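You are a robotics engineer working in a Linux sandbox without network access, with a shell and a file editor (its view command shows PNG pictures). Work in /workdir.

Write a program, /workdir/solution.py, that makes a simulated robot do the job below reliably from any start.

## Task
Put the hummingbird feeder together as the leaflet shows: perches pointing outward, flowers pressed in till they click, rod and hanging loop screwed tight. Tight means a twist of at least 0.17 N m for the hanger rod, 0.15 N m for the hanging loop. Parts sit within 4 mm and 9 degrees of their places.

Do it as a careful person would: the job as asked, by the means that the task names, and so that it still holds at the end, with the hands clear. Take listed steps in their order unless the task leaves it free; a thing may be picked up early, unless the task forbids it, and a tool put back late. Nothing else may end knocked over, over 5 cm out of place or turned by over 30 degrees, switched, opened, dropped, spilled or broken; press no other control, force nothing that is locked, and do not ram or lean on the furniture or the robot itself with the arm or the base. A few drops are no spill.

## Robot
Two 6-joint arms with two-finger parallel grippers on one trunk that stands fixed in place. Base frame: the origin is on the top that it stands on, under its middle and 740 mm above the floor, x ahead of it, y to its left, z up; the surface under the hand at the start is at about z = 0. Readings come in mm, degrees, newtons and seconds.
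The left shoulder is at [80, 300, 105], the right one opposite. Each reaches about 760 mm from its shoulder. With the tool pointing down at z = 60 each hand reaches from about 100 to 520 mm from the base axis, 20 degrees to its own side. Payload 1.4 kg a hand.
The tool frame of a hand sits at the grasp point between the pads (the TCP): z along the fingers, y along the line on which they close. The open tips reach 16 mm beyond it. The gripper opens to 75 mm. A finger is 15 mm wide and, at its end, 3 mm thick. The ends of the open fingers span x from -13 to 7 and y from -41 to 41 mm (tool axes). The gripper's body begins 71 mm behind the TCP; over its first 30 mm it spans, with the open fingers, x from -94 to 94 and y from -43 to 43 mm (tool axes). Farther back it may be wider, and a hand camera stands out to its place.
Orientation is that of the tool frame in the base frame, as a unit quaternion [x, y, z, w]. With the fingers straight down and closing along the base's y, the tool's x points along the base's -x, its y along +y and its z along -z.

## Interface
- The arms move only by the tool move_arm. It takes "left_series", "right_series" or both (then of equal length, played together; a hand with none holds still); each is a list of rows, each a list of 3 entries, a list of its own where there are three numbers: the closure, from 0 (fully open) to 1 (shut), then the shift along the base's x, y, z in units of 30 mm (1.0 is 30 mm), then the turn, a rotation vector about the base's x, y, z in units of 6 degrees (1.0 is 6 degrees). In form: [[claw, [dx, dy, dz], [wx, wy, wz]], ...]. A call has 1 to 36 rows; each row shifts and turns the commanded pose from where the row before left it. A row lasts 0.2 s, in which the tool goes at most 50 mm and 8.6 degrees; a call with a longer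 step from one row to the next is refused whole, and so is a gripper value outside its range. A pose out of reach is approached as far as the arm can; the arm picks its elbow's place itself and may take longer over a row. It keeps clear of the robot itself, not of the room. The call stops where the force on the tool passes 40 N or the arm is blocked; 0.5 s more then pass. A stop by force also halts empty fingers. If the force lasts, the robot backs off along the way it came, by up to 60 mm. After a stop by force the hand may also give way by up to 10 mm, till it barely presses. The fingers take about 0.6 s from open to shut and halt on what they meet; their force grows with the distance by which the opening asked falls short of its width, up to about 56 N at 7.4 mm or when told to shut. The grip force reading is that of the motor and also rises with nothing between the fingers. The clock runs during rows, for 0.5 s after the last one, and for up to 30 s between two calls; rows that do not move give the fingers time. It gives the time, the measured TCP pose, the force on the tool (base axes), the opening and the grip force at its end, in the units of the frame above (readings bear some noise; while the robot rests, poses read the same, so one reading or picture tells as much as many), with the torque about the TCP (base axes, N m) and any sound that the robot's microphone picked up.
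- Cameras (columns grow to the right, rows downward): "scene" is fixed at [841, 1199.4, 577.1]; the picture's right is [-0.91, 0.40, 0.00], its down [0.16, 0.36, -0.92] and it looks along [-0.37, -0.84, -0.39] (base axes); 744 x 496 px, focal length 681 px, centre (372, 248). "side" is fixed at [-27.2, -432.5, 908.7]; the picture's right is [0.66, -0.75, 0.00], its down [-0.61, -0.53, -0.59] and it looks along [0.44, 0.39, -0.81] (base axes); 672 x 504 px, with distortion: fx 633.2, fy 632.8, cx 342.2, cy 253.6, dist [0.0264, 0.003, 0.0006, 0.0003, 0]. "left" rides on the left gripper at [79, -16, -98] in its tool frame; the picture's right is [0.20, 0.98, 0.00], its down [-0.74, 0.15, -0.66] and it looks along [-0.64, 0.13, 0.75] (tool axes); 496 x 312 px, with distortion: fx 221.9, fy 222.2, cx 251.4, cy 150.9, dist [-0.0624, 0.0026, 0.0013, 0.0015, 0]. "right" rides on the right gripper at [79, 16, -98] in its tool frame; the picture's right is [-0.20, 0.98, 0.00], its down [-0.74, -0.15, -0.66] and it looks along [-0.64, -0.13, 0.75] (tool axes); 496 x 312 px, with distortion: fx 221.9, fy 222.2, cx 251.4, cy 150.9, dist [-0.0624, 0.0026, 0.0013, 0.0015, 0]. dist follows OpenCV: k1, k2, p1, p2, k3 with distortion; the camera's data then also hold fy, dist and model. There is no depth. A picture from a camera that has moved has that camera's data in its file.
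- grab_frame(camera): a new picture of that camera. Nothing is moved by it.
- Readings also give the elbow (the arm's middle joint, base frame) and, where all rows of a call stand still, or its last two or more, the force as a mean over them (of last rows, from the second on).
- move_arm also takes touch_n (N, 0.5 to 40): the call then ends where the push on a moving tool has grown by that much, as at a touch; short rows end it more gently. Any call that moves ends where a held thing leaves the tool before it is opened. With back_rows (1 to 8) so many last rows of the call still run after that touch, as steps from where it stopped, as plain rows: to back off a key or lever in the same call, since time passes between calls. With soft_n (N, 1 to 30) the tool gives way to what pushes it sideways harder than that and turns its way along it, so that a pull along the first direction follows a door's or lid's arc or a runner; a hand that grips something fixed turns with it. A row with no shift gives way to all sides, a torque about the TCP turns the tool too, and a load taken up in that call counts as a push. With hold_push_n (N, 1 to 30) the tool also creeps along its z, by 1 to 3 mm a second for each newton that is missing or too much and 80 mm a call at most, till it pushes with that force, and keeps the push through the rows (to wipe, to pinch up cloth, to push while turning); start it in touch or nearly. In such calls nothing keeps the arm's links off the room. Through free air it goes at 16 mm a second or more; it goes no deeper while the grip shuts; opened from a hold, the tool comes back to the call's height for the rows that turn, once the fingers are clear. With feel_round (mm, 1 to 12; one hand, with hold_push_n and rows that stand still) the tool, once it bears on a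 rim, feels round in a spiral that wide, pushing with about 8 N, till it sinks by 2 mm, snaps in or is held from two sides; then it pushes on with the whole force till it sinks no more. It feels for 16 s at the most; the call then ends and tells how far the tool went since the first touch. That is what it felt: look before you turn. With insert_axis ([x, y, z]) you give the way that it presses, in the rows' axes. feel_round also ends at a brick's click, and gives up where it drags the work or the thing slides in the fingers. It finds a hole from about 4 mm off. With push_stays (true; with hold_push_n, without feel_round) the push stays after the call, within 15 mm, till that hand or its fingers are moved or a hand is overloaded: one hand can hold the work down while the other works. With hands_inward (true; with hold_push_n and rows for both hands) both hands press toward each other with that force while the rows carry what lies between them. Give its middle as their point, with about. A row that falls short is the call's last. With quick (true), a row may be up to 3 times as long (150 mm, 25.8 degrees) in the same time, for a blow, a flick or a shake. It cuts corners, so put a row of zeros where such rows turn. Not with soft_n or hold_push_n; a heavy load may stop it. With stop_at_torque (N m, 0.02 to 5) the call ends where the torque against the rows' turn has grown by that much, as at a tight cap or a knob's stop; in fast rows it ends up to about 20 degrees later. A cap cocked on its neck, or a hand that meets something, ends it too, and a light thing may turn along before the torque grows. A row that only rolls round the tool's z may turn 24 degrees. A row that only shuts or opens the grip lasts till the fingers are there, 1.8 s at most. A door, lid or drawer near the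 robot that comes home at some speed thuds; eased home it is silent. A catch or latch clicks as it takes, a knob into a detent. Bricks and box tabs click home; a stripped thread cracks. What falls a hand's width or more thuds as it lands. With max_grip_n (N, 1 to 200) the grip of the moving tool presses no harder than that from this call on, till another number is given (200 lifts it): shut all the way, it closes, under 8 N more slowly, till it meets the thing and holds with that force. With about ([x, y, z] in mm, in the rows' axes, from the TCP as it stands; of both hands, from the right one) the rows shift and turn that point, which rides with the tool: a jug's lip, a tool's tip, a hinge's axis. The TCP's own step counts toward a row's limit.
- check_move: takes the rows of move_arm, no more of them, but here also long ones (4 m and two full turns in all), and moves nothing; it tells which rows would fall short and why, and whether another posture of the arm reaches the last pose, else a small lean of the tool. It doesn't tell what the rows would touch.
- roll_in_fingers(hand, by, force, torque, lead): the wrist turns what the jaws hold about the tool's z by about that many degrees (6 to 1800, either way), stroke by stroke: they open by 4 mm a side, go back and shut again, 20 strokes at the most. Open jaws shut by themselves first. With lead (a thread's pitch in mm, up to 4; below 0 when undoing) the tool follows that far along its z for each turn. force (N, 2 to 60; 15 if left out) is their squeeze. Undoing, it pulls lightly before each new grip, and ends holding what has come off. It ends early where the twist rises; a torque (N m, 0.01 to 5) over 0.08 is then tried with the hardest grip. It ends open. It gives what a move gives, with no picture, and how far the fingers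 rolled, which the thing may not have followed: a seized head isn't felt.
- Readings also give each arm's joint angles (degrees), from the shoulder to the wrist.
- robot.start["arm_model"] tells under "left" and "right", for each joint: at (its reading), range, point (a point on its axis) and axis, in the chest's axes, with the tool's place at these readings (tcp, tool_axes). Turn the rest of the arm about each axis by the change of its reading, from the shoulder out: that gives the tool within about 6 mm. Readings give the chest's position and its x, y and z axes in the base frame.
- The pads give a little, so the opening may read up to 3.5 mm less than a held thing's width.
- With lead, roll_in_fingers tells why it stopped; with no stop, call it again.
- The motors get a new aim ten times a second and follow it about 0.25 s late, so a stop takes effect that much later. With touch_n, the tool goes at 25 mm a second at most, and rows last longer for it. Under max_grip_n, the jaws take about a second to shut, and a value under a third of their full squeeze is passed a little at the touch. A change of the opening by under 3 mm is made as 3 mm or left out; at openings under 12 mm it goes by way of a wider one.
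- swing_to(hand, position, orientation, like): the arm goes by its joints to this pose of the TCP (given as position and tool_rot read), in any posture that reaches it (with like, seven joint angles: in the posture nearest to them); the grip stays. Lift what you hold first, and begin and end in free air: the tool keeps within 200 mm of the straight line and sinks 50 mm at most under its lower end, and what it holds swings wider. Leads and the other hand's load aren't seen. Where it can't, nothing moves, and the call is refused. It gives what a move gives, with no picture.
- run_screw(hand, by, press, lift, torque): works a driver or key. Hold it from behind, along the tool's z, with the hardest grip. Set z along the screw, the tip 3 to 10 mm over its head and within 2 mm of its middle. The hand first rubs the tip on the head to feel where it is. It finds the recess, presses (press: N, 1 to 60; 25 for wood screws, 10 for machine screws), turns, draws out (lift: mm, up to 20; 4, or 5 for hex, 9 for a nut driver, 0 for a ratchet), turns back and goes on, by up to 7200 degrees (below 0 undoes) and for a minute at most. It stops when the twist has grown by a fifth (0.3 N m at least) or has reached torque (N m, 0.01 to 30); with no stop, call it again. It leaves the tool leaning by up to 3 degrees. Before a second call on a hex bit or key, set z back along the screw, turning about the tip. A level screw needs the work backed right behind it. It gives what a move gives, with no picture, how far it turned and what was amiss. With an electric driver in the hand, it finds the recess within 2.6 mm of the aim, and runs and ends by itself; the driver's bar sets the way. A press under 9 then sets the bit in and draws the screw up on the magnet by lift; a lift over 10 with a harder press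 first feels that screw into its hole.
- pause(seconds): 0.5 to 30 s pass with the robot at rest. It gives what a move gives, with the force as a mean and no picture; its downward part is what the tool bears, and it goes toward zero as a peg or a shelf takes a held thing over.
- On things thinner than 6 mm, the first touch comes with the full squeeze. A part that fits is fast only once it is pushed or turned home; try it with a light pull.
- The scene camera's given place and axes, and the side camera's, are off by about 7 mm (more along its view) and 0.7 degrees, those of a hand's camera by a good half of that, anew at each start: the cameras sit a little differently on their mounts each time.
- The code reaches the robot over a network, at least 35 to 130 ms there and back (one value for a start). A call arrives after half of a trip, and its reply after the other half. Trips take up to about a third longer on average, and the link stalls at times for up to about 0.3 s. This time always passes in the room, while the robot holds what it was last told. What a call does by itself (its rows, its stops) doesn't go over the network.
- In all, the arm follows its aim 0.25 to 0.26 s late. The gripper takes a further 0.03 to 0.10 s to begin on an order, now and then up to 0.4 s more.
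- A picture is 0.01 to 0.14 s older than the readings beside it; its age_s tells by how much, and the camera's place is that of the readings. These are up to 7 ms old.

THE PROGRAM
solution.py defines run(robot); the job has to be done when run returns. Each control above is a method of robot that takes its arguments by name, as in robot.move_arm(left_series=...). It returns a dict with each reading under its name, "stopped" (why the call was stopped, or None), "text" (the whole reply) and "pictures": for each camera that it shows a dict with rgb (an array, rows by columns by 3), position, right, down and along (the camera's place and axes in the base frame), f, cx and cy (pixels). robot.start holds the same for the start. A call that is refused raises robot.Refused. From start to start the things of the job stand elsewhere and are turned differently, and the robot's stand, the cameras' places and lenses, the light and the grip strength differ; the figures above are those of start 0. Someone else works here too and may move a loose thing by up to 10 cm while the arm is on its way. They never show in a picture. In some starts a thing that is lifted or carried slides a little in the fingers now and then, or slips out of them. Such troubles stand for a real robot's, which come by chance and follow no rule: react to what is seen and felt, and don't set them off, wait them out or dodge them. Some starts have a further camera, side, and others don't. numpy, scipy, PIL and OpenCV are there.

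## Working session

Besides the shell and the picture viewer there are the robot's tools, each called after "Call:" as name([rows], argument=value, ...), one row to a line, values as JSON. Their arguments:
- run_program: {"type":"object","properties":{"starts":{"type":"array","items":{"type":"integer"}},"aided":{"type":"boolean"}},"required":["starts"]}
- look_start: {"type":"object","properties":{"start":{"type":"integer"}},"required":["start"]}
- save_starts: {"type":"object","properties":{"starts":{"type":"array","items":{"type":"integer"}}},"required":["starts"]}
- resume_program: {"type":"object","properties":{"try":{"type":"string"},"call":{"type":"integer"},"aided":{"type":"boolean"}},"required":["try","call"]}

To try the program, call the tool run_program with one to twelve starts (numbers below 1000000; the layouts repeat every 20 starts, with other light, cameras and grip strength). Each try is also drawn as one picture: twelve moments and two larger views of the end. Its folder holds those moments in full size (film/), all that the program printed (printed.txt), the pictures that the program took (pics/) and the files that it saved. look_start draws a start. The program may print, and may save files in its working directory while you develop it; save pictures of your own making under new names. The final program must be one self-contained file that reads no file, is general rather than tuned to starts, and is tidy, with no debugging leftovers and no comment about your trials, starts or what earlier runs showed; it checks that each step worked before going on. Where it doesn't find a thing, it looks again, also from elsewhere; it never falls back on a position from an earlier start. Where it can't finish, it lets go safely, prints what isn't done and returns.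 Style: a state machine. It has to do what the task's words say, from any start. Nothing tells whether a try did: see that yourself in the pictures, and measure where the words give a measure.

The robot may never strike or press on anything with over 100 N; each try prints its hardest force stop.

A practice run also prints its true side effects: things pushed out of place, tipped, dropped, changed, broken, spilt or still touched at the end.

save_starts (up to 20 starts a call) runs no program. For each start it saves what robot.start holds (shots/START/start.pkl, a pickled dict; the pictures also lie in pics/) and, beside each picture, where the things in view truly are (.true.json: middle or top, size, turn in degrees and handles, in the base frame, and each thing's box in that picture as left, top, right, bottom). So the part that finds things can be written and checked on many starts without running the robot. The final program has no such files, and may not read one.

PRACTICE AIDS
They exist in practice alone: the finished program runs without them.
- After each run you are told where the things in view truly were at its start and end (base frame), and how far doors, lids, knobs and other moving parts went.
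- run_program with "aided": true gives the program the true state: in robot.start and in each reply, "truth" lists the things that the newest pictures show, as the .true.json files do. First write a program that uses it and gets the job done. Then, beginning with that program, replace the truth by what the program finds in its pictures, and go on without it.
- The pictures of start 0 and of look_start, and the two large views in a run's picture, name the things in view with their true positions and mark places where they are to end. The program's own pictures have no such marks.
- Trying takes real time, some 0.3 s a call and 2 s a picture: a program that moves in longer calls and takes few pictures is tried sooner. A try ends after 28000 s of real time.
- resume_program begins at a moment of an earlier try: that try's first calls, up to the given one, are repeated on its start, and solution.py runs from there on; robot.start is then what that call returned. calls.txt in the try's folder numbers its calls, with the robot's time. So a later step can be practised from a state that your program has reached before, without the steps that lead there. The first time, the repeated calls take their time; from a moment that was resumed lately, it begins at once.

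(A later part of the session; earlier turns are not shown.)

```bash
cd /workdir && ls -la . src tmp | head -120 && wc -l src/*.py
```

```text
.:
total 44
drwxr-xr-x  8 agent agent 4096 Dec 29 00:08 .
drwxr-xr-x 22 root  root  4096 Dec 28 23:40 ..
drwxr-xr-x  2 agent agent 4096 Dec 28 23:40 pics
drwxr-xr-x 64 agent agent 4096 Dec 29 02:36 runs
drwxr-xr-x 22 agent agent 4096 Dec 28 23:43 shots
-rw-r--r--  1 agent agent  576 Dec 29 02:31 solution.py
drwxr-xr-x  3 agent agent 4096 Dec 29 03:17 src
drwxr-xr-x  3 agent agent 4096 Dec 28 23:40 start0
drwxr-xr-x  3 agent agent 4096 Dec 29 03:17 tmp

src:
total 140
drwxr-xr-x 3 agent agent  4096 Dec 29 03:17 .
drwxr-xr-x 8 agent agent  4096 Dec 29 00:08 ..
drwxr-xr-x 2 agent agent  4096 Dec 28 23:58 __pycache__
-rw-r--r-- 1 agent agent  1458 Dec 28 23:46 e0.py
-rw-r--r-- 1 agent agent  2115 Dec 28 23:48 e1.py
-rw-r--r-- 1 agent agent  3023 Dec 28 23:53 e2.py
-rw-r--r-- 1 agent agent  2025 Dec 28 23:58 e3.py
-rw-r--r-- 1 agent agent  2517 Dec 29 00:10 e4.py
-rw-r--r-- 1 agent agent  4396 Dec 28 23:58 kin0.py
-rw-r--r-- 1 agent agent  2431 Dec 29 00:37 p00_head.py
-rw-r--r-- 1 agent agent  3917 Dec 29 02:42 p10_mesh.py
-rw-r--r-- 1 agent agent  2217 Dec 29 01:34 p15_parts.py
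-rw-r--r-- 1 agent agent 16145 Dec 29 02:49 p20_view.py
-rw-r--r-- 1 agent agent  5882 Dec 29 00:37 p30_body.py
-rw-r--r-- 1 agent agent  9790 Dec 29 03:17 p40_arm.py
-rw-r--r-- 1 agent agent 10695 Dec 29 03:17 p50_world.py
-rw-r--r-- 1 agent agent  7697 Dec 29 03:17 p60_calib.py
-rw-r--r-- 1 agent agent 12553 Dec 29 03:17 p70_find.py
-rw-r--r-- 1 agent agent  9074 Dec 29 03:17 p80_plan.py
-rw-r--r-- 1 agent agent  2580 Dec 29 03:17 p90_job.py

tmp:
total 20024
drwxr-xr-x 3 agent agent    4096 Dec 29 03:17 .
drwxr-xr-x 8 agent agent    4096 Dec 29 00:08 ..
drwxr-xr-x 2 agent agent    4096 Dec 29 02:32 __pycache__
-rw-r--r-- 1 agent agent 2296414 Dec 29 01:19 a.png
-rw-r--r-- 1 agent agent     604 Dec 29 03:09 a.txt
-rw-r--r-- 1 agent agent 3671978 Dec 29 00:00 b.png
-rw-r--r-- 1 agent agent     472 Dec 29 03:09 b.txt
-rw-r--r-- 1 agent agent    1973 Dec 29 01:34 b0.txt
-rw-r--r-- 1 agent agent    1492 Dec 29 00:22 b1.py
-rw-r--r-- 1 agent agent    1973 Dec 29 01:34 b1.txt
-rw-r--r-- 1 agent agent     769 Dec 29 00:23 b2.py
-rw-r--r-- 1 agent agent    1539 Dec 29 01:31 ba1.py
-rw-r--r-- 1 agent agent    6035 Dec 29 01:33 ba2.py
-rw-r--r-- 1 agent agent     665 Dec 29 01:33 ba3.py
-rw-r--r-- 1 agent agent     718 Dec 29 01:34 ba4.py
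-rw-r--r-- 1 agent agent    4437 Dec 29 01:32 ba_init.pkl
-rw-r--r-- 1 agent agent   39260 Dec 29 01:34 ba_out.pkl
-rw-r--r-- 1 agent agent 1367510 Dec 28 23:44 c.png
-rw-r--r-- 1 agent agent    1015 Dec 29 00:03 c1.py
-rw-r--r-- 1 agent agent    1297 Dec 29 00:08 c2.py
-rw-r--r-- 1 agent agent    3256 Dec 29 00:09 c3.py
-rw-r--r-- 1 agent agent    1604 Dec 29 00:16 c4.py
-rw-r--r-- 1 agent agent     470 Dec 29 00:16 c5.py
-rw-r--r-- 1 agent agent    1084 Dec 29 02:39 cal0.pkl
-rw-r--r-- 1 agent agent    1084 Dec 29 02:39 cal1.pkl
-rw-r--r-- 1 agent agent    1084 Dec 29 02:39 cal10.pkl
-rw-r--r-- 1 agent agent    1084 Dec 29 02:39 cal11.pkl
-rw-r--r-- 1 agent agent    1084 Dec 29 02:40 cal12.pkl
-rw-r--r-- 1 agent agent    1084 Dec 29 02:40 cal13.pkl
-rw-r--r-- 1 agent agent    1084 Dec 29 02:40 cal14.pkl
-rw-r--r-- 1 agent agent    1084 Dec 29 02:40 cal15.pkl
-rw-r--r-- 1 agent agent    1084 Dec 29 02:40 cal16.pkl
-rw-r--r-- 1 agent agent    1084 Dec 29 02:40 cal17.pkl
-rw-r--r-- 1 agent agent    1084 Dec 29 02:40 cal18.pkl
-rw-r--r-- 1 agent agent    1084 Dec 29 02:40 cal19.pkl
-rw-r--r-- 1 agent agent    1084 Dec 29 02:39 cal2.pkl
-rw-r--r-- 1 agent agent    1084 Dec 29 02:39 cal3.pkl
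-rw-r--r-- 1 agent agent    1084 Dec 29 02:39 cal4.pkl
-rw-r--r-- 1 agent agent    1084 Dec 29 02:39 cal5.pkl
-rw-r--r-- 1 agent agent    1084 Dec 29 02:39 cal6.pkl
-rw-r--r-- 1 agent agent    1084 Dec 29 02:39 cal7.pkl
-rw-r--r-- 1 agent agent    1084 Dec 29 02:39 cal8.pkl
-rw-r--r-- 1 agent agent    1084 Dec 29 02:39 cal9.pkl
-rw-r--r-- 1 agent agent     665 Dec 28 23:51 crops.py
-rw-r--r-- 1 agent agent     475 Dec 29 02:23 d1.py
-rw-r--r-- 1 agent agent     873 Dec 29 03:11 d10.py
-rw-r--r-- 1 agent agent    1204 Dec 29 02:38 d2.py
-rw-r--r-- 1 agent agent     805 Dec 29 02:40 d3.py
-rw-r--r-- 1 agent agent    1700 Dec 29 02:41 d4.py
-rw-r--r-- 1 agent agent     614 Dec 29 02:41 d5.py
-rw-r--r-- 1 agent agent     430 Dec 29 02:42 d6.py
-rw-r--r-- 1 agent agent     692 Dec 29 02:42 d7.py
-rw-r--r-- 1 agent agent    1782 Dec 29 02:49 d8.py
-rw-r--r-- 1 agent agent    1399 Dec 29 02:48 d9.py
-rw-r--r-- 1 agent agent    1224 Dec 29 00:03 dev.py
-rw-r--r-- 1 agent agent     693 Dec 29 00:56 f1.py
-rw-r--r-- 1 agent agent  292631 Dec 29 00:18 k1.pkl
-rw-r--r-- 1 agent agent     799 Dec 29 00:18 k1.py
-rw-r--r-- 1 agent agent    1196 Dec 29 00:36 k10.py
-rw-r--r-- 1 agent agent    1234 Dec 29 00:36 k11.py
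-rw-r--r-- 1 agent agent     710 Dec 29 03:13 k12.py
-rw-r--r-- 1 agent agent     458 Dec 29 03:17 k13.py
-rw-r--r-- 1 agent agent    1982 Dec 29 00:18 k2.py
-rw-r--r-- 1 agent agent     603 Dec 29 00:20 k3.py
-rw-r--r-- 1 agent agent    1932 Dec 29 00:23 k4.py
-rw-r--r-- 1 agent agent    3991 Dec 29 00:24 k5.py
-rw-r--r-- 1 agent agent    1446 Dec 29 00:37 k6.py
-rw-r--r-- 1 agent agent 3641599 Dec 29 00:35 k7.pkl
-rw-r--r-- 1 agent agent     829 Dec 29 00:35 k7.py
-rw-r--r-- 1 agent agent     969 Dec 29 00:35 k8.py
-rw-r--r-- 1 agent agent  314865 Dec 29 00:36 k9.pkl
-rw-r--r-- 1 agent agent    2724 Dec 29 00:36 k9.py
-rw-r--r-- 1 agent agent     461 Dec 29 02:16 l3x.pkl
-rw-r--r-- 1 agent agent     866 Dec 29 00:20 lay.py
-rw-r--r-- 1 agent agent  656602 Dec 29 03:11 m.png
-rw-r--r-- 1 agent agent    1018 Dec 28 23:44 mont.py
-rw-r--r-- 1 agent agent 2207170 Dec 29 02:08 o.png
-rw-r--r-- 1 agent agent 2641637 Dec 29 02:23 o0.png
-rw-r--r-- 1 agent agent 2801698 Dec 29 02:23 o3.png
-rw-r--r-- 1 agent agent     999 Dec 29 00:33 plot.py
-rw-r--r-- 1 agent agent     419 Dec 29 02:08 q1.py
-rw-r--r-- 1 agent agent     619 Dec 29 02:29 q2.py
   19 src/e0.py
   43 src/e1.py
   55 src/e2.py
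   39 src/e3.py
   43 src/e4.py
   89 src/kin0.py
  112 src/p00_head.py
   98 src/p10_mesh.py
   45 src/p15_parts.py
  308 src/p20_view.py
  126 src/p30_body.py
  195 src/p40_arm.py
  201 src/p50_world.py
  141 src/p60_calib.py
  243 src/p70_find.py
  154 src/p80_plan.py
   58 src/p90_job.py
 1969 total
```

```bash
cd /workdir && cat src/p00_head.py src/p10_mesh.py src/p15_parts.py
```

```text
"""Assembles the hummingbird feeder with two soft arms and their hand cameras."""
import copy
import itertools

import cv2
import numpy as np
from scipy.optimize import least_squares
from scipy.spatial.transform import Rotation

cv2.setNumThreads(1)

# ---------------------------------------------------------------- rigid motions
DEG = np.pi / 180
X_AXIS, Y_AXIS, UP = np.eye(3)
DOWNWARD = np.diag([-1.0, 1.0, -1.0])


def rx(a):
    c, s = np.cos(a), np.sin(a)
    return np.array([[1, 0, 0], [0, c, -s], [0, s, c]])


def ry(a):
    c, s = np.cos(a), np.sin(a)
    return np.array([[c, 0, s], [0, 1, 0], [-s, 0, c]])


def rz(a):
    c, s = np.cos(a), np.sin(a)
    return np.array([[c, -s, 0], [s, c, 0], [0, 0, 1]])


def rotation(vector):
    return cv2.Rodrigues(np.asarray(vector, float))[0]


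def rotvec(R):
    return Rotation.from_matrix(R).as_rotvec()


def pose(R=None, p=(0, 0, 0)):
    T = np.eye(4)
    if R is not None:
        T[:3, :3] = R
    T[:3, 3] = p
    return T


def shift(x=0.0, y=0.0, z=0.0):
    return pose(None, (x, y, z))


def inv(T):
    return pose(T[:3, :3].T, -T[:3, :3].T @ T[:3, 3])


def apply(T, points):
    return np.asarray(points, float) @ T[:3, :3].T + T[:3, 3]


def moved(T, by):
    return pose(T[:3, :3], T[:3, 3] + by)


def turned(T, R, about):
    return pose(R @ T[:3, :3], about + R @ (T[:3, 3] - about))


def norm(v):
    return float(np.linalg.norm(v))


def unit(v):
    v = np.asarray(v, float)
    return v / (np.linalg.norm(v, axis=-1, keepdims=True) + 1e-12)


def angle_between(a, b):
    return float(np.arccos(np.clip(unit(a) @ unit(b), -1, 1)))


def align(a, b):
    """The least rotation that takes direction a to direction b."""
    axis = np.cross(a, b)
    if norm(axis) < 1e-9:
        axis = np.cross(a, (0.3, 0.5, 0.8))
    return rotation(unit(axis) * angle_between(a, b))


def gap(A, B):
    """Distance (mm) and angle (degrees) between two poses."""
    cosine = (np.trace(A[:3, :3].T @ B[:3, :3]) - 1) / 2
    return norm(A[:3, 3] - B[:3, 3]), float(np.arccos(np.clip(cosine, -1, 1)) / DEG)


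def blend(A, B, t):
    R = rotation(t * rotvec(B[:3, :3] @ A[:3, :3].T)) @ A[:3, :3]
    return pose(R, A[:3, 3] + t * (B[:3, 3] - A[:3, 3]))


def wrap(a, period=2 * np.pi):
    return (a + period / 2) % period - period / 2


def heading(v):
    return float(np.arctan2(v[1], v[0]))


def sigmoid(x):
    return 1 / (1 + np.exp(-np.clip(x, -30, 30)))


# ---------------------------------------------------------------- meshes
GREEN, RED, YELLOW, ORANGE, BRASS, COPPER, BLACK, WOOD, PAPER, HOLE, FINGER, NOTHING = range(12)


class Mesh:
    """Closed triangle surfaces with a material for each face."""

    def __init__(self, V, F, material):
        self.V, self.F, self.material = V, F, material
        self.N = unit(np.cross(V[F[:, 1]] - V[F[:, 0]], V[F[:, 2]] - V[F[:, 0]]))
        self._edges = None

    def __add__(self, other):
        return Mesh(np.vstack([self.V, other.V]), np.vstack([self.F, other.F + len(self.V)]),
                    np.concatenate([self.material, other.material]))

    def at(self, T):
        return Mesh(apply(T, self.V), self.F, self.material)

    def edges(self):
        """Vertex pairs, the two faces of each, and whether it is sharp and convex."""
        if self._edges is None:
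            half = np.vstack([self.F[:, [0, 1]], self.F[:, [1, 2]], self.F[:, [2, 0]]])
            face = np.tile(np.arange(len(self.F)), 3)
            order = np.argsort(half.min(1) * len(self.V) + half.max(1), kind="stable")
            E, f1, f2 = half[order[::2]], face[order[::2]], face[order[1::2]]
            bend = (self.N[f1] * self.N[f2]).sum(1)
            convex = (np.cross(self.N[f1], self.N[f2]) * (self.V[E[:, 1]] - self.V[E[:, 0]])).sum(1) > 0
            keep = bend < 0.99999
            self._edges = E[keep], f1[keep], f2[keep], bend[keep] < 0.75, convex[keep]
        return self._edges


def union(meshes):
    return sum(meshes[1:], meshes[0])


def loft(rings, material, closed=False):
    """The solid through rings of equally many points that run anticlockwise, lowest first."""
    n, m = len(rings[0]), len(rings)
    i, j = np.arange(n), (np.arange(n) + 1) % n
    V, F = list(rings), []
    for k in range(m if closed else m - 1):
        a, b = k * n, (k + 1) % m * n
        F += [np.c_[a + i, a + j, b + j], np.c_[a + i, b + j, b + i]]
    if not closed:
        V += [rings[0].mean(0)[None], rings[-1].mean(0)[None]]
        F += [np.c_[j, i, 0 * i + m * n], np.c_[(m - 1) * n + i, (m - 1) * n + j, 0 * i + m * n + 1]]
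    F = np.vstack(F)
    return Mesh(np.vstack(V), F, np.full(len(F), material))


def circle(r, z, n=24):
    a = np.arange(n) * 2 * np.pi / n
    r = r * (1 + (np.pi / n) ** 2 / 3)
    return np.c_[r * np.cos(a), r * np.sin(a), np.full(n, float(z))]


def square(side, z, n=24):
    ring = circle(1, z, n)
    ring[:, :2] *= side / 2 / np.abs(ring[:, :2]).max(1, keepdims=True)
    return ring


def rect(x0, x1, y0, y1, z):
    return np.array([[x0, y0, z], [x1, y0, z], [x1, y1, z], [x0, y1, z]], float)


def box(x0, x1, y0, y1, z0, z1, material):
    return loft([rect(x0, x1, y0, y1, z0), rect(x0, x1, y0, y1, z1)], material)


def lathe(profile, material, n=24, closed=False):
    return loft([circle(r, z, n) for r, z in profile], material, closed)


def fourfold(mesh):
    return union([mesh.at(pose(rz(k * np.pi / 2))) for k in range(4)])


def cast(V, F, rays):
    """Face and depth at which rays from the origin meet a mesh; face -1 where they miss."""
    A, B, C = V[F[:, 0]], V[F[:, 1]], V[F[:, 2]]
    planes = np.stack([np.cross(B, C), np.cross(C, A), np.cross(A, B)])
    volume = (planes[0] * A).sum(1)
    flat = V[:, :2] / np.maximum(V[:, 2:], 1.0)
    near = (flat[F].max(1) >= rays[:, :2].min(0)) & (flat[F].min(1) <= rays[:, :2].max(0))
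    front = np.flatnonzero((volume < -1e-6) & near.all(1))
    if not len(front):
        return np.full(len(rays), -1), np.full(len(rays), np.inf)
    planes = (planes[:, front] / volume[front, None]).astype(np.float32)
    a, b, c = (rays.astype(np.float32) @ p.T for p in planes)
    nearness = (a + b + c) * (np.minimum(np.minimum(a, b), c) >= -1e-7)
    best = nearness.argmax(1)
    nearness = nearness[np.arange(len(rays)), best]
    return np.where(nearness > 0, front[best], -1), 1 / np.maximum(nearness, 1e-9)


# ---------------------------------------------------------------- the parts (mm, each standing on z = 0)
SOCKET_R, SOCKET_Z, PORT_R, RIM_Z = 86.1, 25.9, 50.1, 34.1


def make_basin():
    bowl = lathe([(56, 0), (64, 7.4), (71.1, 29), (71.1, RIM_Z), (63.3, RIM_Z), (63.5, 7.8)], GREEN, 40)
    socket = [rect(SOCKET_R - 4.3, SOCKET_R + 4.3, -4.3, 4.3, z) for z in (SOCKET_Z, 10)]
    lug = loft([rect(64, 94.7, -8.85, 8.85, z) for z in (8, SOCKET_Z)] + socket, GREEN)
    return bowl + fourfold(lug) + box(-7, 7, -7, 7, 2, 51.6, GREEN) + lathe([(2.85, 50), (2.85, 66.5), (2, 67.3)], BRASS, 12)


def make_cover():
    rings = [circle(74.5, 0, 40), circle(74.5, 5.7, 40), circle(16.8, 5.7, 40), circle(16.8, 19.4, 40), square(14.7, 19.4, 40), square(14.7, 0, 40)]
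    return loft(rings, RED, True) + fourfold(lathe([(4.8, 5.2), (4.8, 5.73)], HOLE, 12).at(shift(PORT_R)))


def make_flower():
    a = np.arange(40) * 9 * DEG
    off = wrap(a, 72 * DEG)
    r = 8.26 * np.cos(off) + np.sqrt(8.0 ** 2 - (8.26 * np.sin(off)) ** 2)
    petals = loft([np.c_[r * np.cos(a), r * np.sin(a), 0 * a + z] for z in (11.9, 20.3)], YELLOW)
    return petals + lathe([(2.8, 0), (4, 3.5), (4, 13)], YELLOW, 12) + lathe([(5.7, 19), (5.7, 20.7)], ORANGE, 12)


def make_perch():
    peg = loft([rect(-s, s, -s, s, z) for s, z in ((2.7, 0), (4.0, 3.2), (4.0, 18))], BLACK)
    arm = lathe([(2.85, 0), (2.85, 32)], BLACK, 10).at(pose(ry(np.pi / 2), (0, 0, 25.9)))
    bar = lathe([(2.85, -21), (2.85, 21)], BLACK, 10).at(pose(rx(np.pi / 2), (32, 0, 25.9)))
    return peg + box(-6.55, 6.55, -6.65, 6.65, 17.3, 30.5, BLACK) + arm + bar


def make_moat():
    return lathe([(22.7, 0), (24.7, 1.8), (24.7, 19.6), (21.7, 19.6), (21.9, 3.5), (7.1, 3.5), (7.1, 19.5), (3.1, 19.5), (3.1, 0)], COPPER, 28, True)


def make_rod():
    return lathe([(12.1, 0), (12.1, 14.4), (3.75, 20.8), (3.75, 71.6), (8.85, 71.6), (8.85, 74.7), (2.75, 74.7), (2.75, 106.2)], BRASS, 16)


def make_loop():
    a = np.arange(8) * np.pi / 4
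    ring = lathe(list(zip(13.65 + 2.55 * np.cos(a), 2.55 * np.sin(a))), BRASS, 16, True).at(pose(rx(np.pi / 2), (0, 0, 32.4)))
    return lathe([(3.1, 10), (3.1, 0), (9.85, 0), (9.85, 13.6), (3.4, 19.8)], BRASS, 16) + ring
```

```bash
cd /workdir && cat src/p20_view.py
```

```text
# ---------------------------------------------------------------- pictures
class View:
    """A picture, the pose T of its camera, and what stands in front of the things looked for."""

    def __init__(self, picture, T=None, blockers=None):
        self.rgb = np.asarray(picture["rgb"]).astype(np.float32)
        self.height, self.width = self.rgb.shape[:2]
        self.focal = np.array([picture["f"], picture.get("fy", picture["f"])], float)
        self.centre = np.array([picture["cx"], picture["cy"]], float) - 0.5
        self.dist = np.asarray(picture.get("dist", np.zeros(5)), float)
        self.T = stated_pose(picture) if T is None else T
        self.blockers = blockers
        self.white = None
        self.clear = np.ones((self.height, self.width), np.float32)   # 0 where the robot is in the way
        self.known = np.zeros_like(self.clear)                        # 1 where a thing that has been found shows
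        self._maps = {}

    def pixels(self, P):
        """Pixels of points that are given in the camera's frame."""
        x, y = (P[:, :2] / np.maximum(P[:, 2:], 1.0)).T
        k1, k2, p1, p2, k3 = self.dist
        r2 = np.minimum(x * x + y * y, 3.0)
        k = 1 + r2 * (k1 + r2 * (k2 + r2 * k3))
        return np.c_[x * k + 2 * p1 * x * y + p2 * (r2 + 2 * x * x),
                     y * k + 2 * p2 * x * y + p1 * (r2 + 2 * y * y)] * self.focal + self.centre

    def project(self, points):
        return self.pixels(apply(inv(self.T), np.atleast_2d(points)))

    def rays(self, pixels):
        """Directions in the camera's frame, with a depth of one."""
        pixels = np.atleast_2d(pixels)
        rays = np.c_[(pixels - self.centre) / self.focal, np.ones(len(pixels))]
        for _ in range(8):
            rays[:, :2] += (pixels - self.pixels(rays)) / self.focal
        return rays

    def on_level(self, pixels, z):
        """Where the rays through pixels meet the level plane at height z."""
        d = self.rays(pixels) @ self.T[:3, :3].T
        return self.T[:3, 3] + d * ((z - self.T[2, 3]) / np.minimum(d[:, 2], -1e-3))[:, None]

    def inside(self, pixels, border=0):
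        return ((pixels >= border) & (pixels <= np.array([self.width, self.height]) - 1 - border)).all(-1)

    def silhouette(self, mesh):
        """The pixels that a mesh covers."""
        P = apply(inv(self.T), mesh.V)
        mask = np.zeros((self.height, self.width), np.uint8)
        facing = (mesh.N * (mesh.V[mesh.F[:, 0]] - self.T[:3, 3])).sum(1) < 0
        for corners in np.round(self.pixels(P) * 16).astype(np.int32)[mesh.F[facing & (P[mesh.F, 2] > 10).all(1)]]:
            cv2.fillConvexPoly(mask, corners, 1, cv2.LINE_8, 4)
        return mask

    def hide(self, balls):
        """Marks what the gripper and some balls cover as not seen."""
        mask = cv2.dilate(self.silhouette(self.blockers.at(self.T)), np.ones((11, 11), np.uint8))
        P = apply(inv(self.T), balls[:, :3])
        for centre, depth, radius in zip(self.pixels(P), P[:, 2], balls[:, 3]):
            if depth > 1.5 * radius:
                cv2.circle(mask, centre.astype(int).tolist(), int(1.2 * radius * self.focal[0] / depth + 4), 1, -1)
        self.clear = 1 - mask.astype(np.float32)

    def explain(self, mesh):
        """Marks the pixels that a mesh accounts for."""
        mask = cv2.dilate(self.silhouette(mesh), np.ones((5, 5), np.uint8)).astype(np.float32)
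        self.known = np.maximum(self.known, mask * self.chance(WOOD) if mesh.material[0] == WOOD else mask)

    def news(self, material):
        return self.chance(material) * (1 - self.known)

    def worth(self, point):
        """How good a look this view has of a point; 0 if it doesn't see it."""
        P = apply(inv(self.T), point)
        pixel = self.pixels(P[None])
        if P[2] < 0.55 * norm(P) or not self.inside(pixel, 4)[0]:
            return 0.0
        around = pixel + np.array([[0, 0], [1, 0], [-1, 0], [0, 1], [0, -1]]) * 14 * self.focal / P[2]
        return float((sample(self.clear, around[None])[0] * self.inside(around)).mean() ** 2 * 200 / max(norm(P), 120))

    def tones(self):
        """Log lightness, redness and yellowness of each pixel, measured from the table's."""
        if "tones" not in self._maps:
            r, g, b = cv2.split(np.log(cv2.GaussianBlur(self.rgb, (0, 0), 0.6) + 8))
            tones = np.dstack([(r + g + b) / 3, r - g, g - b])
            if self.white is None:
                sample = tones[::4, ::4].reshape(-1, 3)
                plain = (np.abs(sample[:, 1]) < 0.22) & (np.abs(sample[:, 2]) < 0.3)
                plain &= sample[:, 0] > np.percentile(sample[:, 0], 80) - 0.7
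                self.white = np.median(sample[plain] if plain.sum() > 50 else sample, 0)
            self._maps["tones"] = cv2.split(tones - self.white.astype(np.float32))
        return self._maps["tones"]

    def chance(self, material):
        """How much each pixel looks like a material, from 0 to 1."""
        if material not in self._maps:
            self._maps[material] = colour_chance(material, *self.tones()).astype(np.float32)
        return self._maps[material]


def stated_pose(picture):
    u, _, v = np.linalg.svd(np.stack([picture["right"], picture["down"], picture["along"]], 1))
    return pose(u @ v, picture["position"])


def colour_chance(material, light, red, yellow):
    if material == GREEN:
        return sigmoid((-red - 0.22) / 0.05)
    if material == RED:
        return sigmoid((red - 0.45) / 0.08) * sigmoid((0.3 * red - yellow) / 0.06)
    if material == YELLOW:
        return sigmoid((yellow - 0.42) / 0.08) * sigmoid((0.08 + 0.16 * yellow - red) / 0.04)
    if material == BRASS:
        return sigmoid((yellow + 0.5 * red - 0.42) / 0.08) * sigmoid((0.8 * yellow - red) / 0.06)
    if material in (COPPER, ORANGE):
        return sigmoid((red - 0.26) / 0.05) * sigmoid((red - 0.45 * yellow) / 0.05)
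    if material in (BLACK, FINGER):
        return sigmoid((-light - 0.6) / 0.12) * sigmoid((0.3 - np.hypot(red + 0.08, yellow + 0.1)) / 0.05)
    if material == WOOD:
        return sigmoid((yellow - 0.08) / 0.025) * sigmoid((0.45 - yellow) / 0.05) * sigmoid((0.25 - np.abs(red)) / 0.04)
    if material == PAPER:
        return sigmoid((light - 0.12) / 0.1) * sigmoid((0.06 - yellow) / 0.025)
    return np.full_like(light, 0.5)


def sample(image, pixels):
    pixels = pixels.astype(np.float32)
    return cv2.remap(image, pixels[..., 0], pixels[..., 1], cv2.INTER_LINEAR, borderMode=cv2.BORDER_REPLICATE)


# ---------------------------------------------------------------- fitting models to edges
class Outline:
    """Points on the edges of a posed mesh that a view can see, with what lies on either side."""

    def __init__(self, view, mesh, T, others=None, most=260):
        C = inv(view.T) @ T
        V = apply(C, mesh.V)
        E, f1, f2, sharp, convex = mesh.edges()
        facing = ((mesh.N @ C[:3, :3].T) * V[mesh.F[:, 0]]).sum(1) < 0
        a, b = V[E[:, 0]], V[E[:, 1]]
        shown = np.where(facing[f1] == facing[f2], sharp & facing[f1], convex)
        shown = np.flatnonzero(shown & (np.minimum(a[:, 2], b[:, 2]) > 15))
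        pa, pb = view.pixels(a[shown]), view.pixels(b[shown])
        length = np.linalg.norm(pb - pa, axis=1) * (view.inside(pa, -40) | view.inside(pb, -40))
        ends = np.cumsum(length)
        total = ends[-1] if len(ends) else 0.0
        self.spacing = max(1.5, total / most)
        along = np.arange(self.spacing / 2, total, self.spacing)
        k = np.searchsorted(ends, along)
        t = (1 - (ends[k] - along) / length[k])[:, None]
        self.edge, self.t = E[shown[k]], t
        P = a[shown[k]] * (1 - t) + b[shown[k]] * t
        self.pixel = view.pixels(P)
        tangent = unit(view.pixels(P + 0.3 * unit(b[shown[k]] - a[shown[k]])) - self.pixel)
        self.normal = np.c_[tangent[:, 1], -tangent[:, 0]]
        self.point = apply(inv(C), P)
        self.inner = self.outer = np.zeros(len(P), int)
        self.all = len(P)
        if not len(P):
            return
        F, material, N = mesh.F, mesh.material, mesh.N @ C[:3, :3].T
        for extra in (None if others is None else others.at(inv(view.T)), view.blockers):
            if extra is not None:
                F, V = np.vstack([F, extra.F + len(V)]), np.vstack([V, extra.V])
                material, N = np.concatenate([material, extra.material]), np.vstack([N, extra.N])
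        ray = P / P[:, 2:]
        aside = np.c_[1.3 * self.normal / view.focal, np.zeros(len(P))]
        face, depth = (v.reshape(3, -1) for v in cast(V, F, np.vstack([ray, ray - aside, ray + aside])))
        flip = depth[2] < depth[1]
        self.normal[flip] *= -1
        near, far = np.where(flip, face[2], face[1]), np.where(flip, face[1], face[2])
        material = np.append(material, NOTHING)
        self.inner, self.outer = material[near], material[far]
        step = np.abs(depth[1] - depth[2]) > 0.03 * P[:, 2]
        distinct = (self.inner != self.outer) | step | ((N[near] * N[far]).sum(1) < 0.85)
        own = ((near >= 0) & (near < len(mesh.F))) | ((far >= 0) & (far < len(mesh.F)) & (self.inner != FINGER))
        self.keep((depth[0] > P[:, 2] - 0.8) & (near >= 0) & own & distinct & view.inside(self.pixel, 2))

    def keep(self, which):
        for name in ("edge", "t", "pixel", "normal", "point", "inner", "outer"):
            setattr(self, name, getattr(self, name)[which])

    def border(self):
        """Which points part two materials that differ in colour."""
        alike = np.isin(self.inner, (BLACK, FINGER)) & np.isin(self.outer, (BLACK, FINGER))
        return (self.inner != self.outer) & ~alike


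def edge_candidates(view, outline, reach):
    """Offsets along each normal at which the picture has an edge, and how well each one suits."""
    steps = np.arange(-reach - 3, reach + 3.01, 0.5)
    line = outline.pixel[:, None] + steps[None, :, None] * outline.normal[:, None]
    beside = outline.normal[:, None, ::-1] * [1, -1]
    colour = (sample(view.rgb, line - beside) + sample(view.rgb, line) + sample(view.rgb, line + beside)) / 3
    shiny = (outline.inner == BRASS) & outline.border()
    grey = colour[shiny].mean(2, keepdims=True)
    colour[shiny] = (colour[shiny] + 8) / (grey + 8) * (0.35 * grey + 0.65 * grey.mean(1, keepdims=True))
    slope = np.linalg.norm(colour[:, 8:-4] + colour[:, 7:-5] - colour[:, 5:-7] - colour[:, 4:-8], axis=2) / 2
    lightness = np.minimum(colour[:, 9:-3].mean(2), colour[:, 3:-9].mean(2))
    before, middle, after = slope[:, :-2], slope[:, 1:-1], slope[:, 2:]
    peak = (middle > before) & (middle >= after)
    offset = steps[7:-7] + 0.25 * np.clip((after - before) / (2 * middle - before - after + 1e-6), -1, 1)
    strength = (middle / (5 + 0.12 * lightness[:, 1:-1])) ** 2
    suits = np.zeros_like(middle)
    border = outline.border()
    for inner, outer in set(zip(outline.inner, outline.outer)):
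        rows = (outline.inner == inner) & (outline.outer == outer)
        mine = sample(view.chance(outer if inner == HOLE else inner), line[rows])
        low, high = (mine[:, 2:-12] + mine[:, 4:-10]) / 2, (mine[:, 12:-2] + mine[:, 10:-4]) / 2
        if inner == HOLE:
            suits[rows] = 0.8 * high
        elif outer == HOLE:
            suits[rows] = 0.8 * low
        elif border[rows][0]:
            suits[rows] = low * (1 - high) + 0.08 * low + 0.01
        else:
            suits[rows] = 0.4 * low * high
    return offset, peak * suits * strength / (1 + strength) * view.inside(line[:, 7:-7], 1)


def pixel_jacobian(view, T, outline, pivot):
    """Offsets of the outline's points along their normals, and their change with a small motion."""
    world = apply(T, outline.point)
    P = apply(inv(view.T), world)
    n = outline.normal * view.focal
    along = np.c_[n, -(n * P[:, :2]).sum(1) / P[:, 2]] / P[:, 2:] @ view.T[:3, :3].T
    offset = ((view.pixels(P) - outline.pixel) * outline.normal).sum(1)
    return offset, np.c_[along, np.cross(world - pivot, along)]


def match(candidates, offset, blur):
    """Each point's distance to the edge that it most likely belongs to, and its weight."""
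    where, suits = candidates
    miss = where - offset[:, None]
    weight = suits * np.exp(-0.5 * (miss / blur) ** 2)
    sharp = weight ** 2
    return (sharp * miss).sum(1) / (sharp.sum(1) + 1e-12), weight.sum(1) / (weight.sum(1) + 0.15)


def spread(shift_mm, turn_deg, axes=None):
    """The information matrix of a pose that is known to these tolerances along the given axes."""
    info = np.diag(1 / np.r_[np.broadcast_to(shift_mm, 3), np.broadcast_to(turn_deg, 3) * DEG] ** 2)
    frame = np.kron(np.eye(2), np.eye(3) if axes is None else axes)
    return frame @ info @ frame.T


def difference(T, prior, centre):
    return np.r_[apply(T, centre) - apply(prior, centre), rotvec(T[:3, :3] @ prior[:3, :3].T)]


class Fit:
    """A fitted pose T, with how well the pictures bear out the model's border (score, a share) and inner edges (detail)."""

    def __init__(self, T, score=0.0, detail=0.0, seen=0.0, info=None):
        self.T, self.score, self.detail, self.seen, self.info = T, score, detail, seen, info


def fit(views, mesh, T, info, others=None, reach=8, prior=None, centre=None, most=260):
    """Moves a mesh from pose T until its edges lie on those of the pictures, which may look a little swollen or shrunk."""
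    prior = T if prior is None else prior
    centre = (mesh.V.min(0) + mesh.V.max(0)) / 2 if centre is None else centre
    swell = 0.0
    for span in [r for r in (16, 8, 4) if r <= reach] + [2.5]:
        outlines = [(v, o) for v in views for o in [Outline(v, mesh, T, others, most)] if len(o.point)]
        if not outlines:
            return Fit(T)
        found = [edge_candidates(v, o, span) for v, o in outlines]
        for blur in np.geomspace(span * 0.55, max(span * 0.22, 0.6), 5):
            pivot = apply(T, centre)
            H, g = np.pad(info, (0, 1)), np.r_[-info @ difference(T, prior, centre), -swell / 0.25 ** 2]
            H[6, 6] = 1 / 0.25 ** 2
            good, count = np.zeros(2), 0.0
            for (view, outline), candidates in zip(outlines, found):
                offset, J = pixel_jacobian(view, T, outline, pivot)
                border = outline.border()
                J = np.c_[J, outline.outer == NOTHING]
                miss, weight = match(candidates, offset + swell * J[:, 6], blur)
                inner = outline.outer == outline.inner
                inner |= np.isin(outline.inner, (HOLE, ORANGE)) | np.isin(outline.outer, (HOLE, ORANGE))
                good += outline.spacing * np.array([(weight[border] > 0.5).sum(), (weight[inner] - 0.2).sum()])
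                count += outline.spacing * border.sum()
                weight = weight * min(outline.spacing / 4, 1) / (0.7 * blur) ** 2
                H += J.T @ (J * weight[:, None])
                g += J.T @ (weight * miss)
            step = np.linalg.solve(H, g)
            T, swell = moved(turned(T, rotation(step[3:6]), pivot), step[:3]), swell + step[6]
    return Fit(T, *good / max(count, 1), count, H[:6, :6] - np.outer(H[6, :6], H[6, :6]) / H[6, 6])


def best_shift(view, mesh, T, reach, others=None):
    """Slides a mesh across the picture to where its colours agree best with it."""
    outline = Outline(view, mesh, T, others, 200)
    outline.keep(outline.border() & (outline.inner != HOLE))
    if len(outline.point) < 8:
        return T
    stride = max(1.5, reach / 14)
    steps = np.arange(-reach, reach + 0.1, stride)
    shifts = np.stack(np.meshgrid(steps, steps), -1).reshape(-1, 1, 2)
    score = -0.08 * len(outline.point) * (shifts[:, 0] ** 2).sum(1) / reach ** 2
    for material in set(outline.inner):
        rows = outline.inner == material
        at, across = outline.pixel[rows] + shifts, max(1.8, 0.8 * stride) * outline.normal[rows]
        score += (sample(view.chance(material), at - across) - sample(view.chance(material), at + across)).sum(1)
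    middle = outline.pixel.mean(0)
    before, after = view.rays([middle, middle + shifts[score.argmax(), 0]]) @ view.T[:3, :3].T
    return turned(T, align(before, after), view.T[:3, 3])
```

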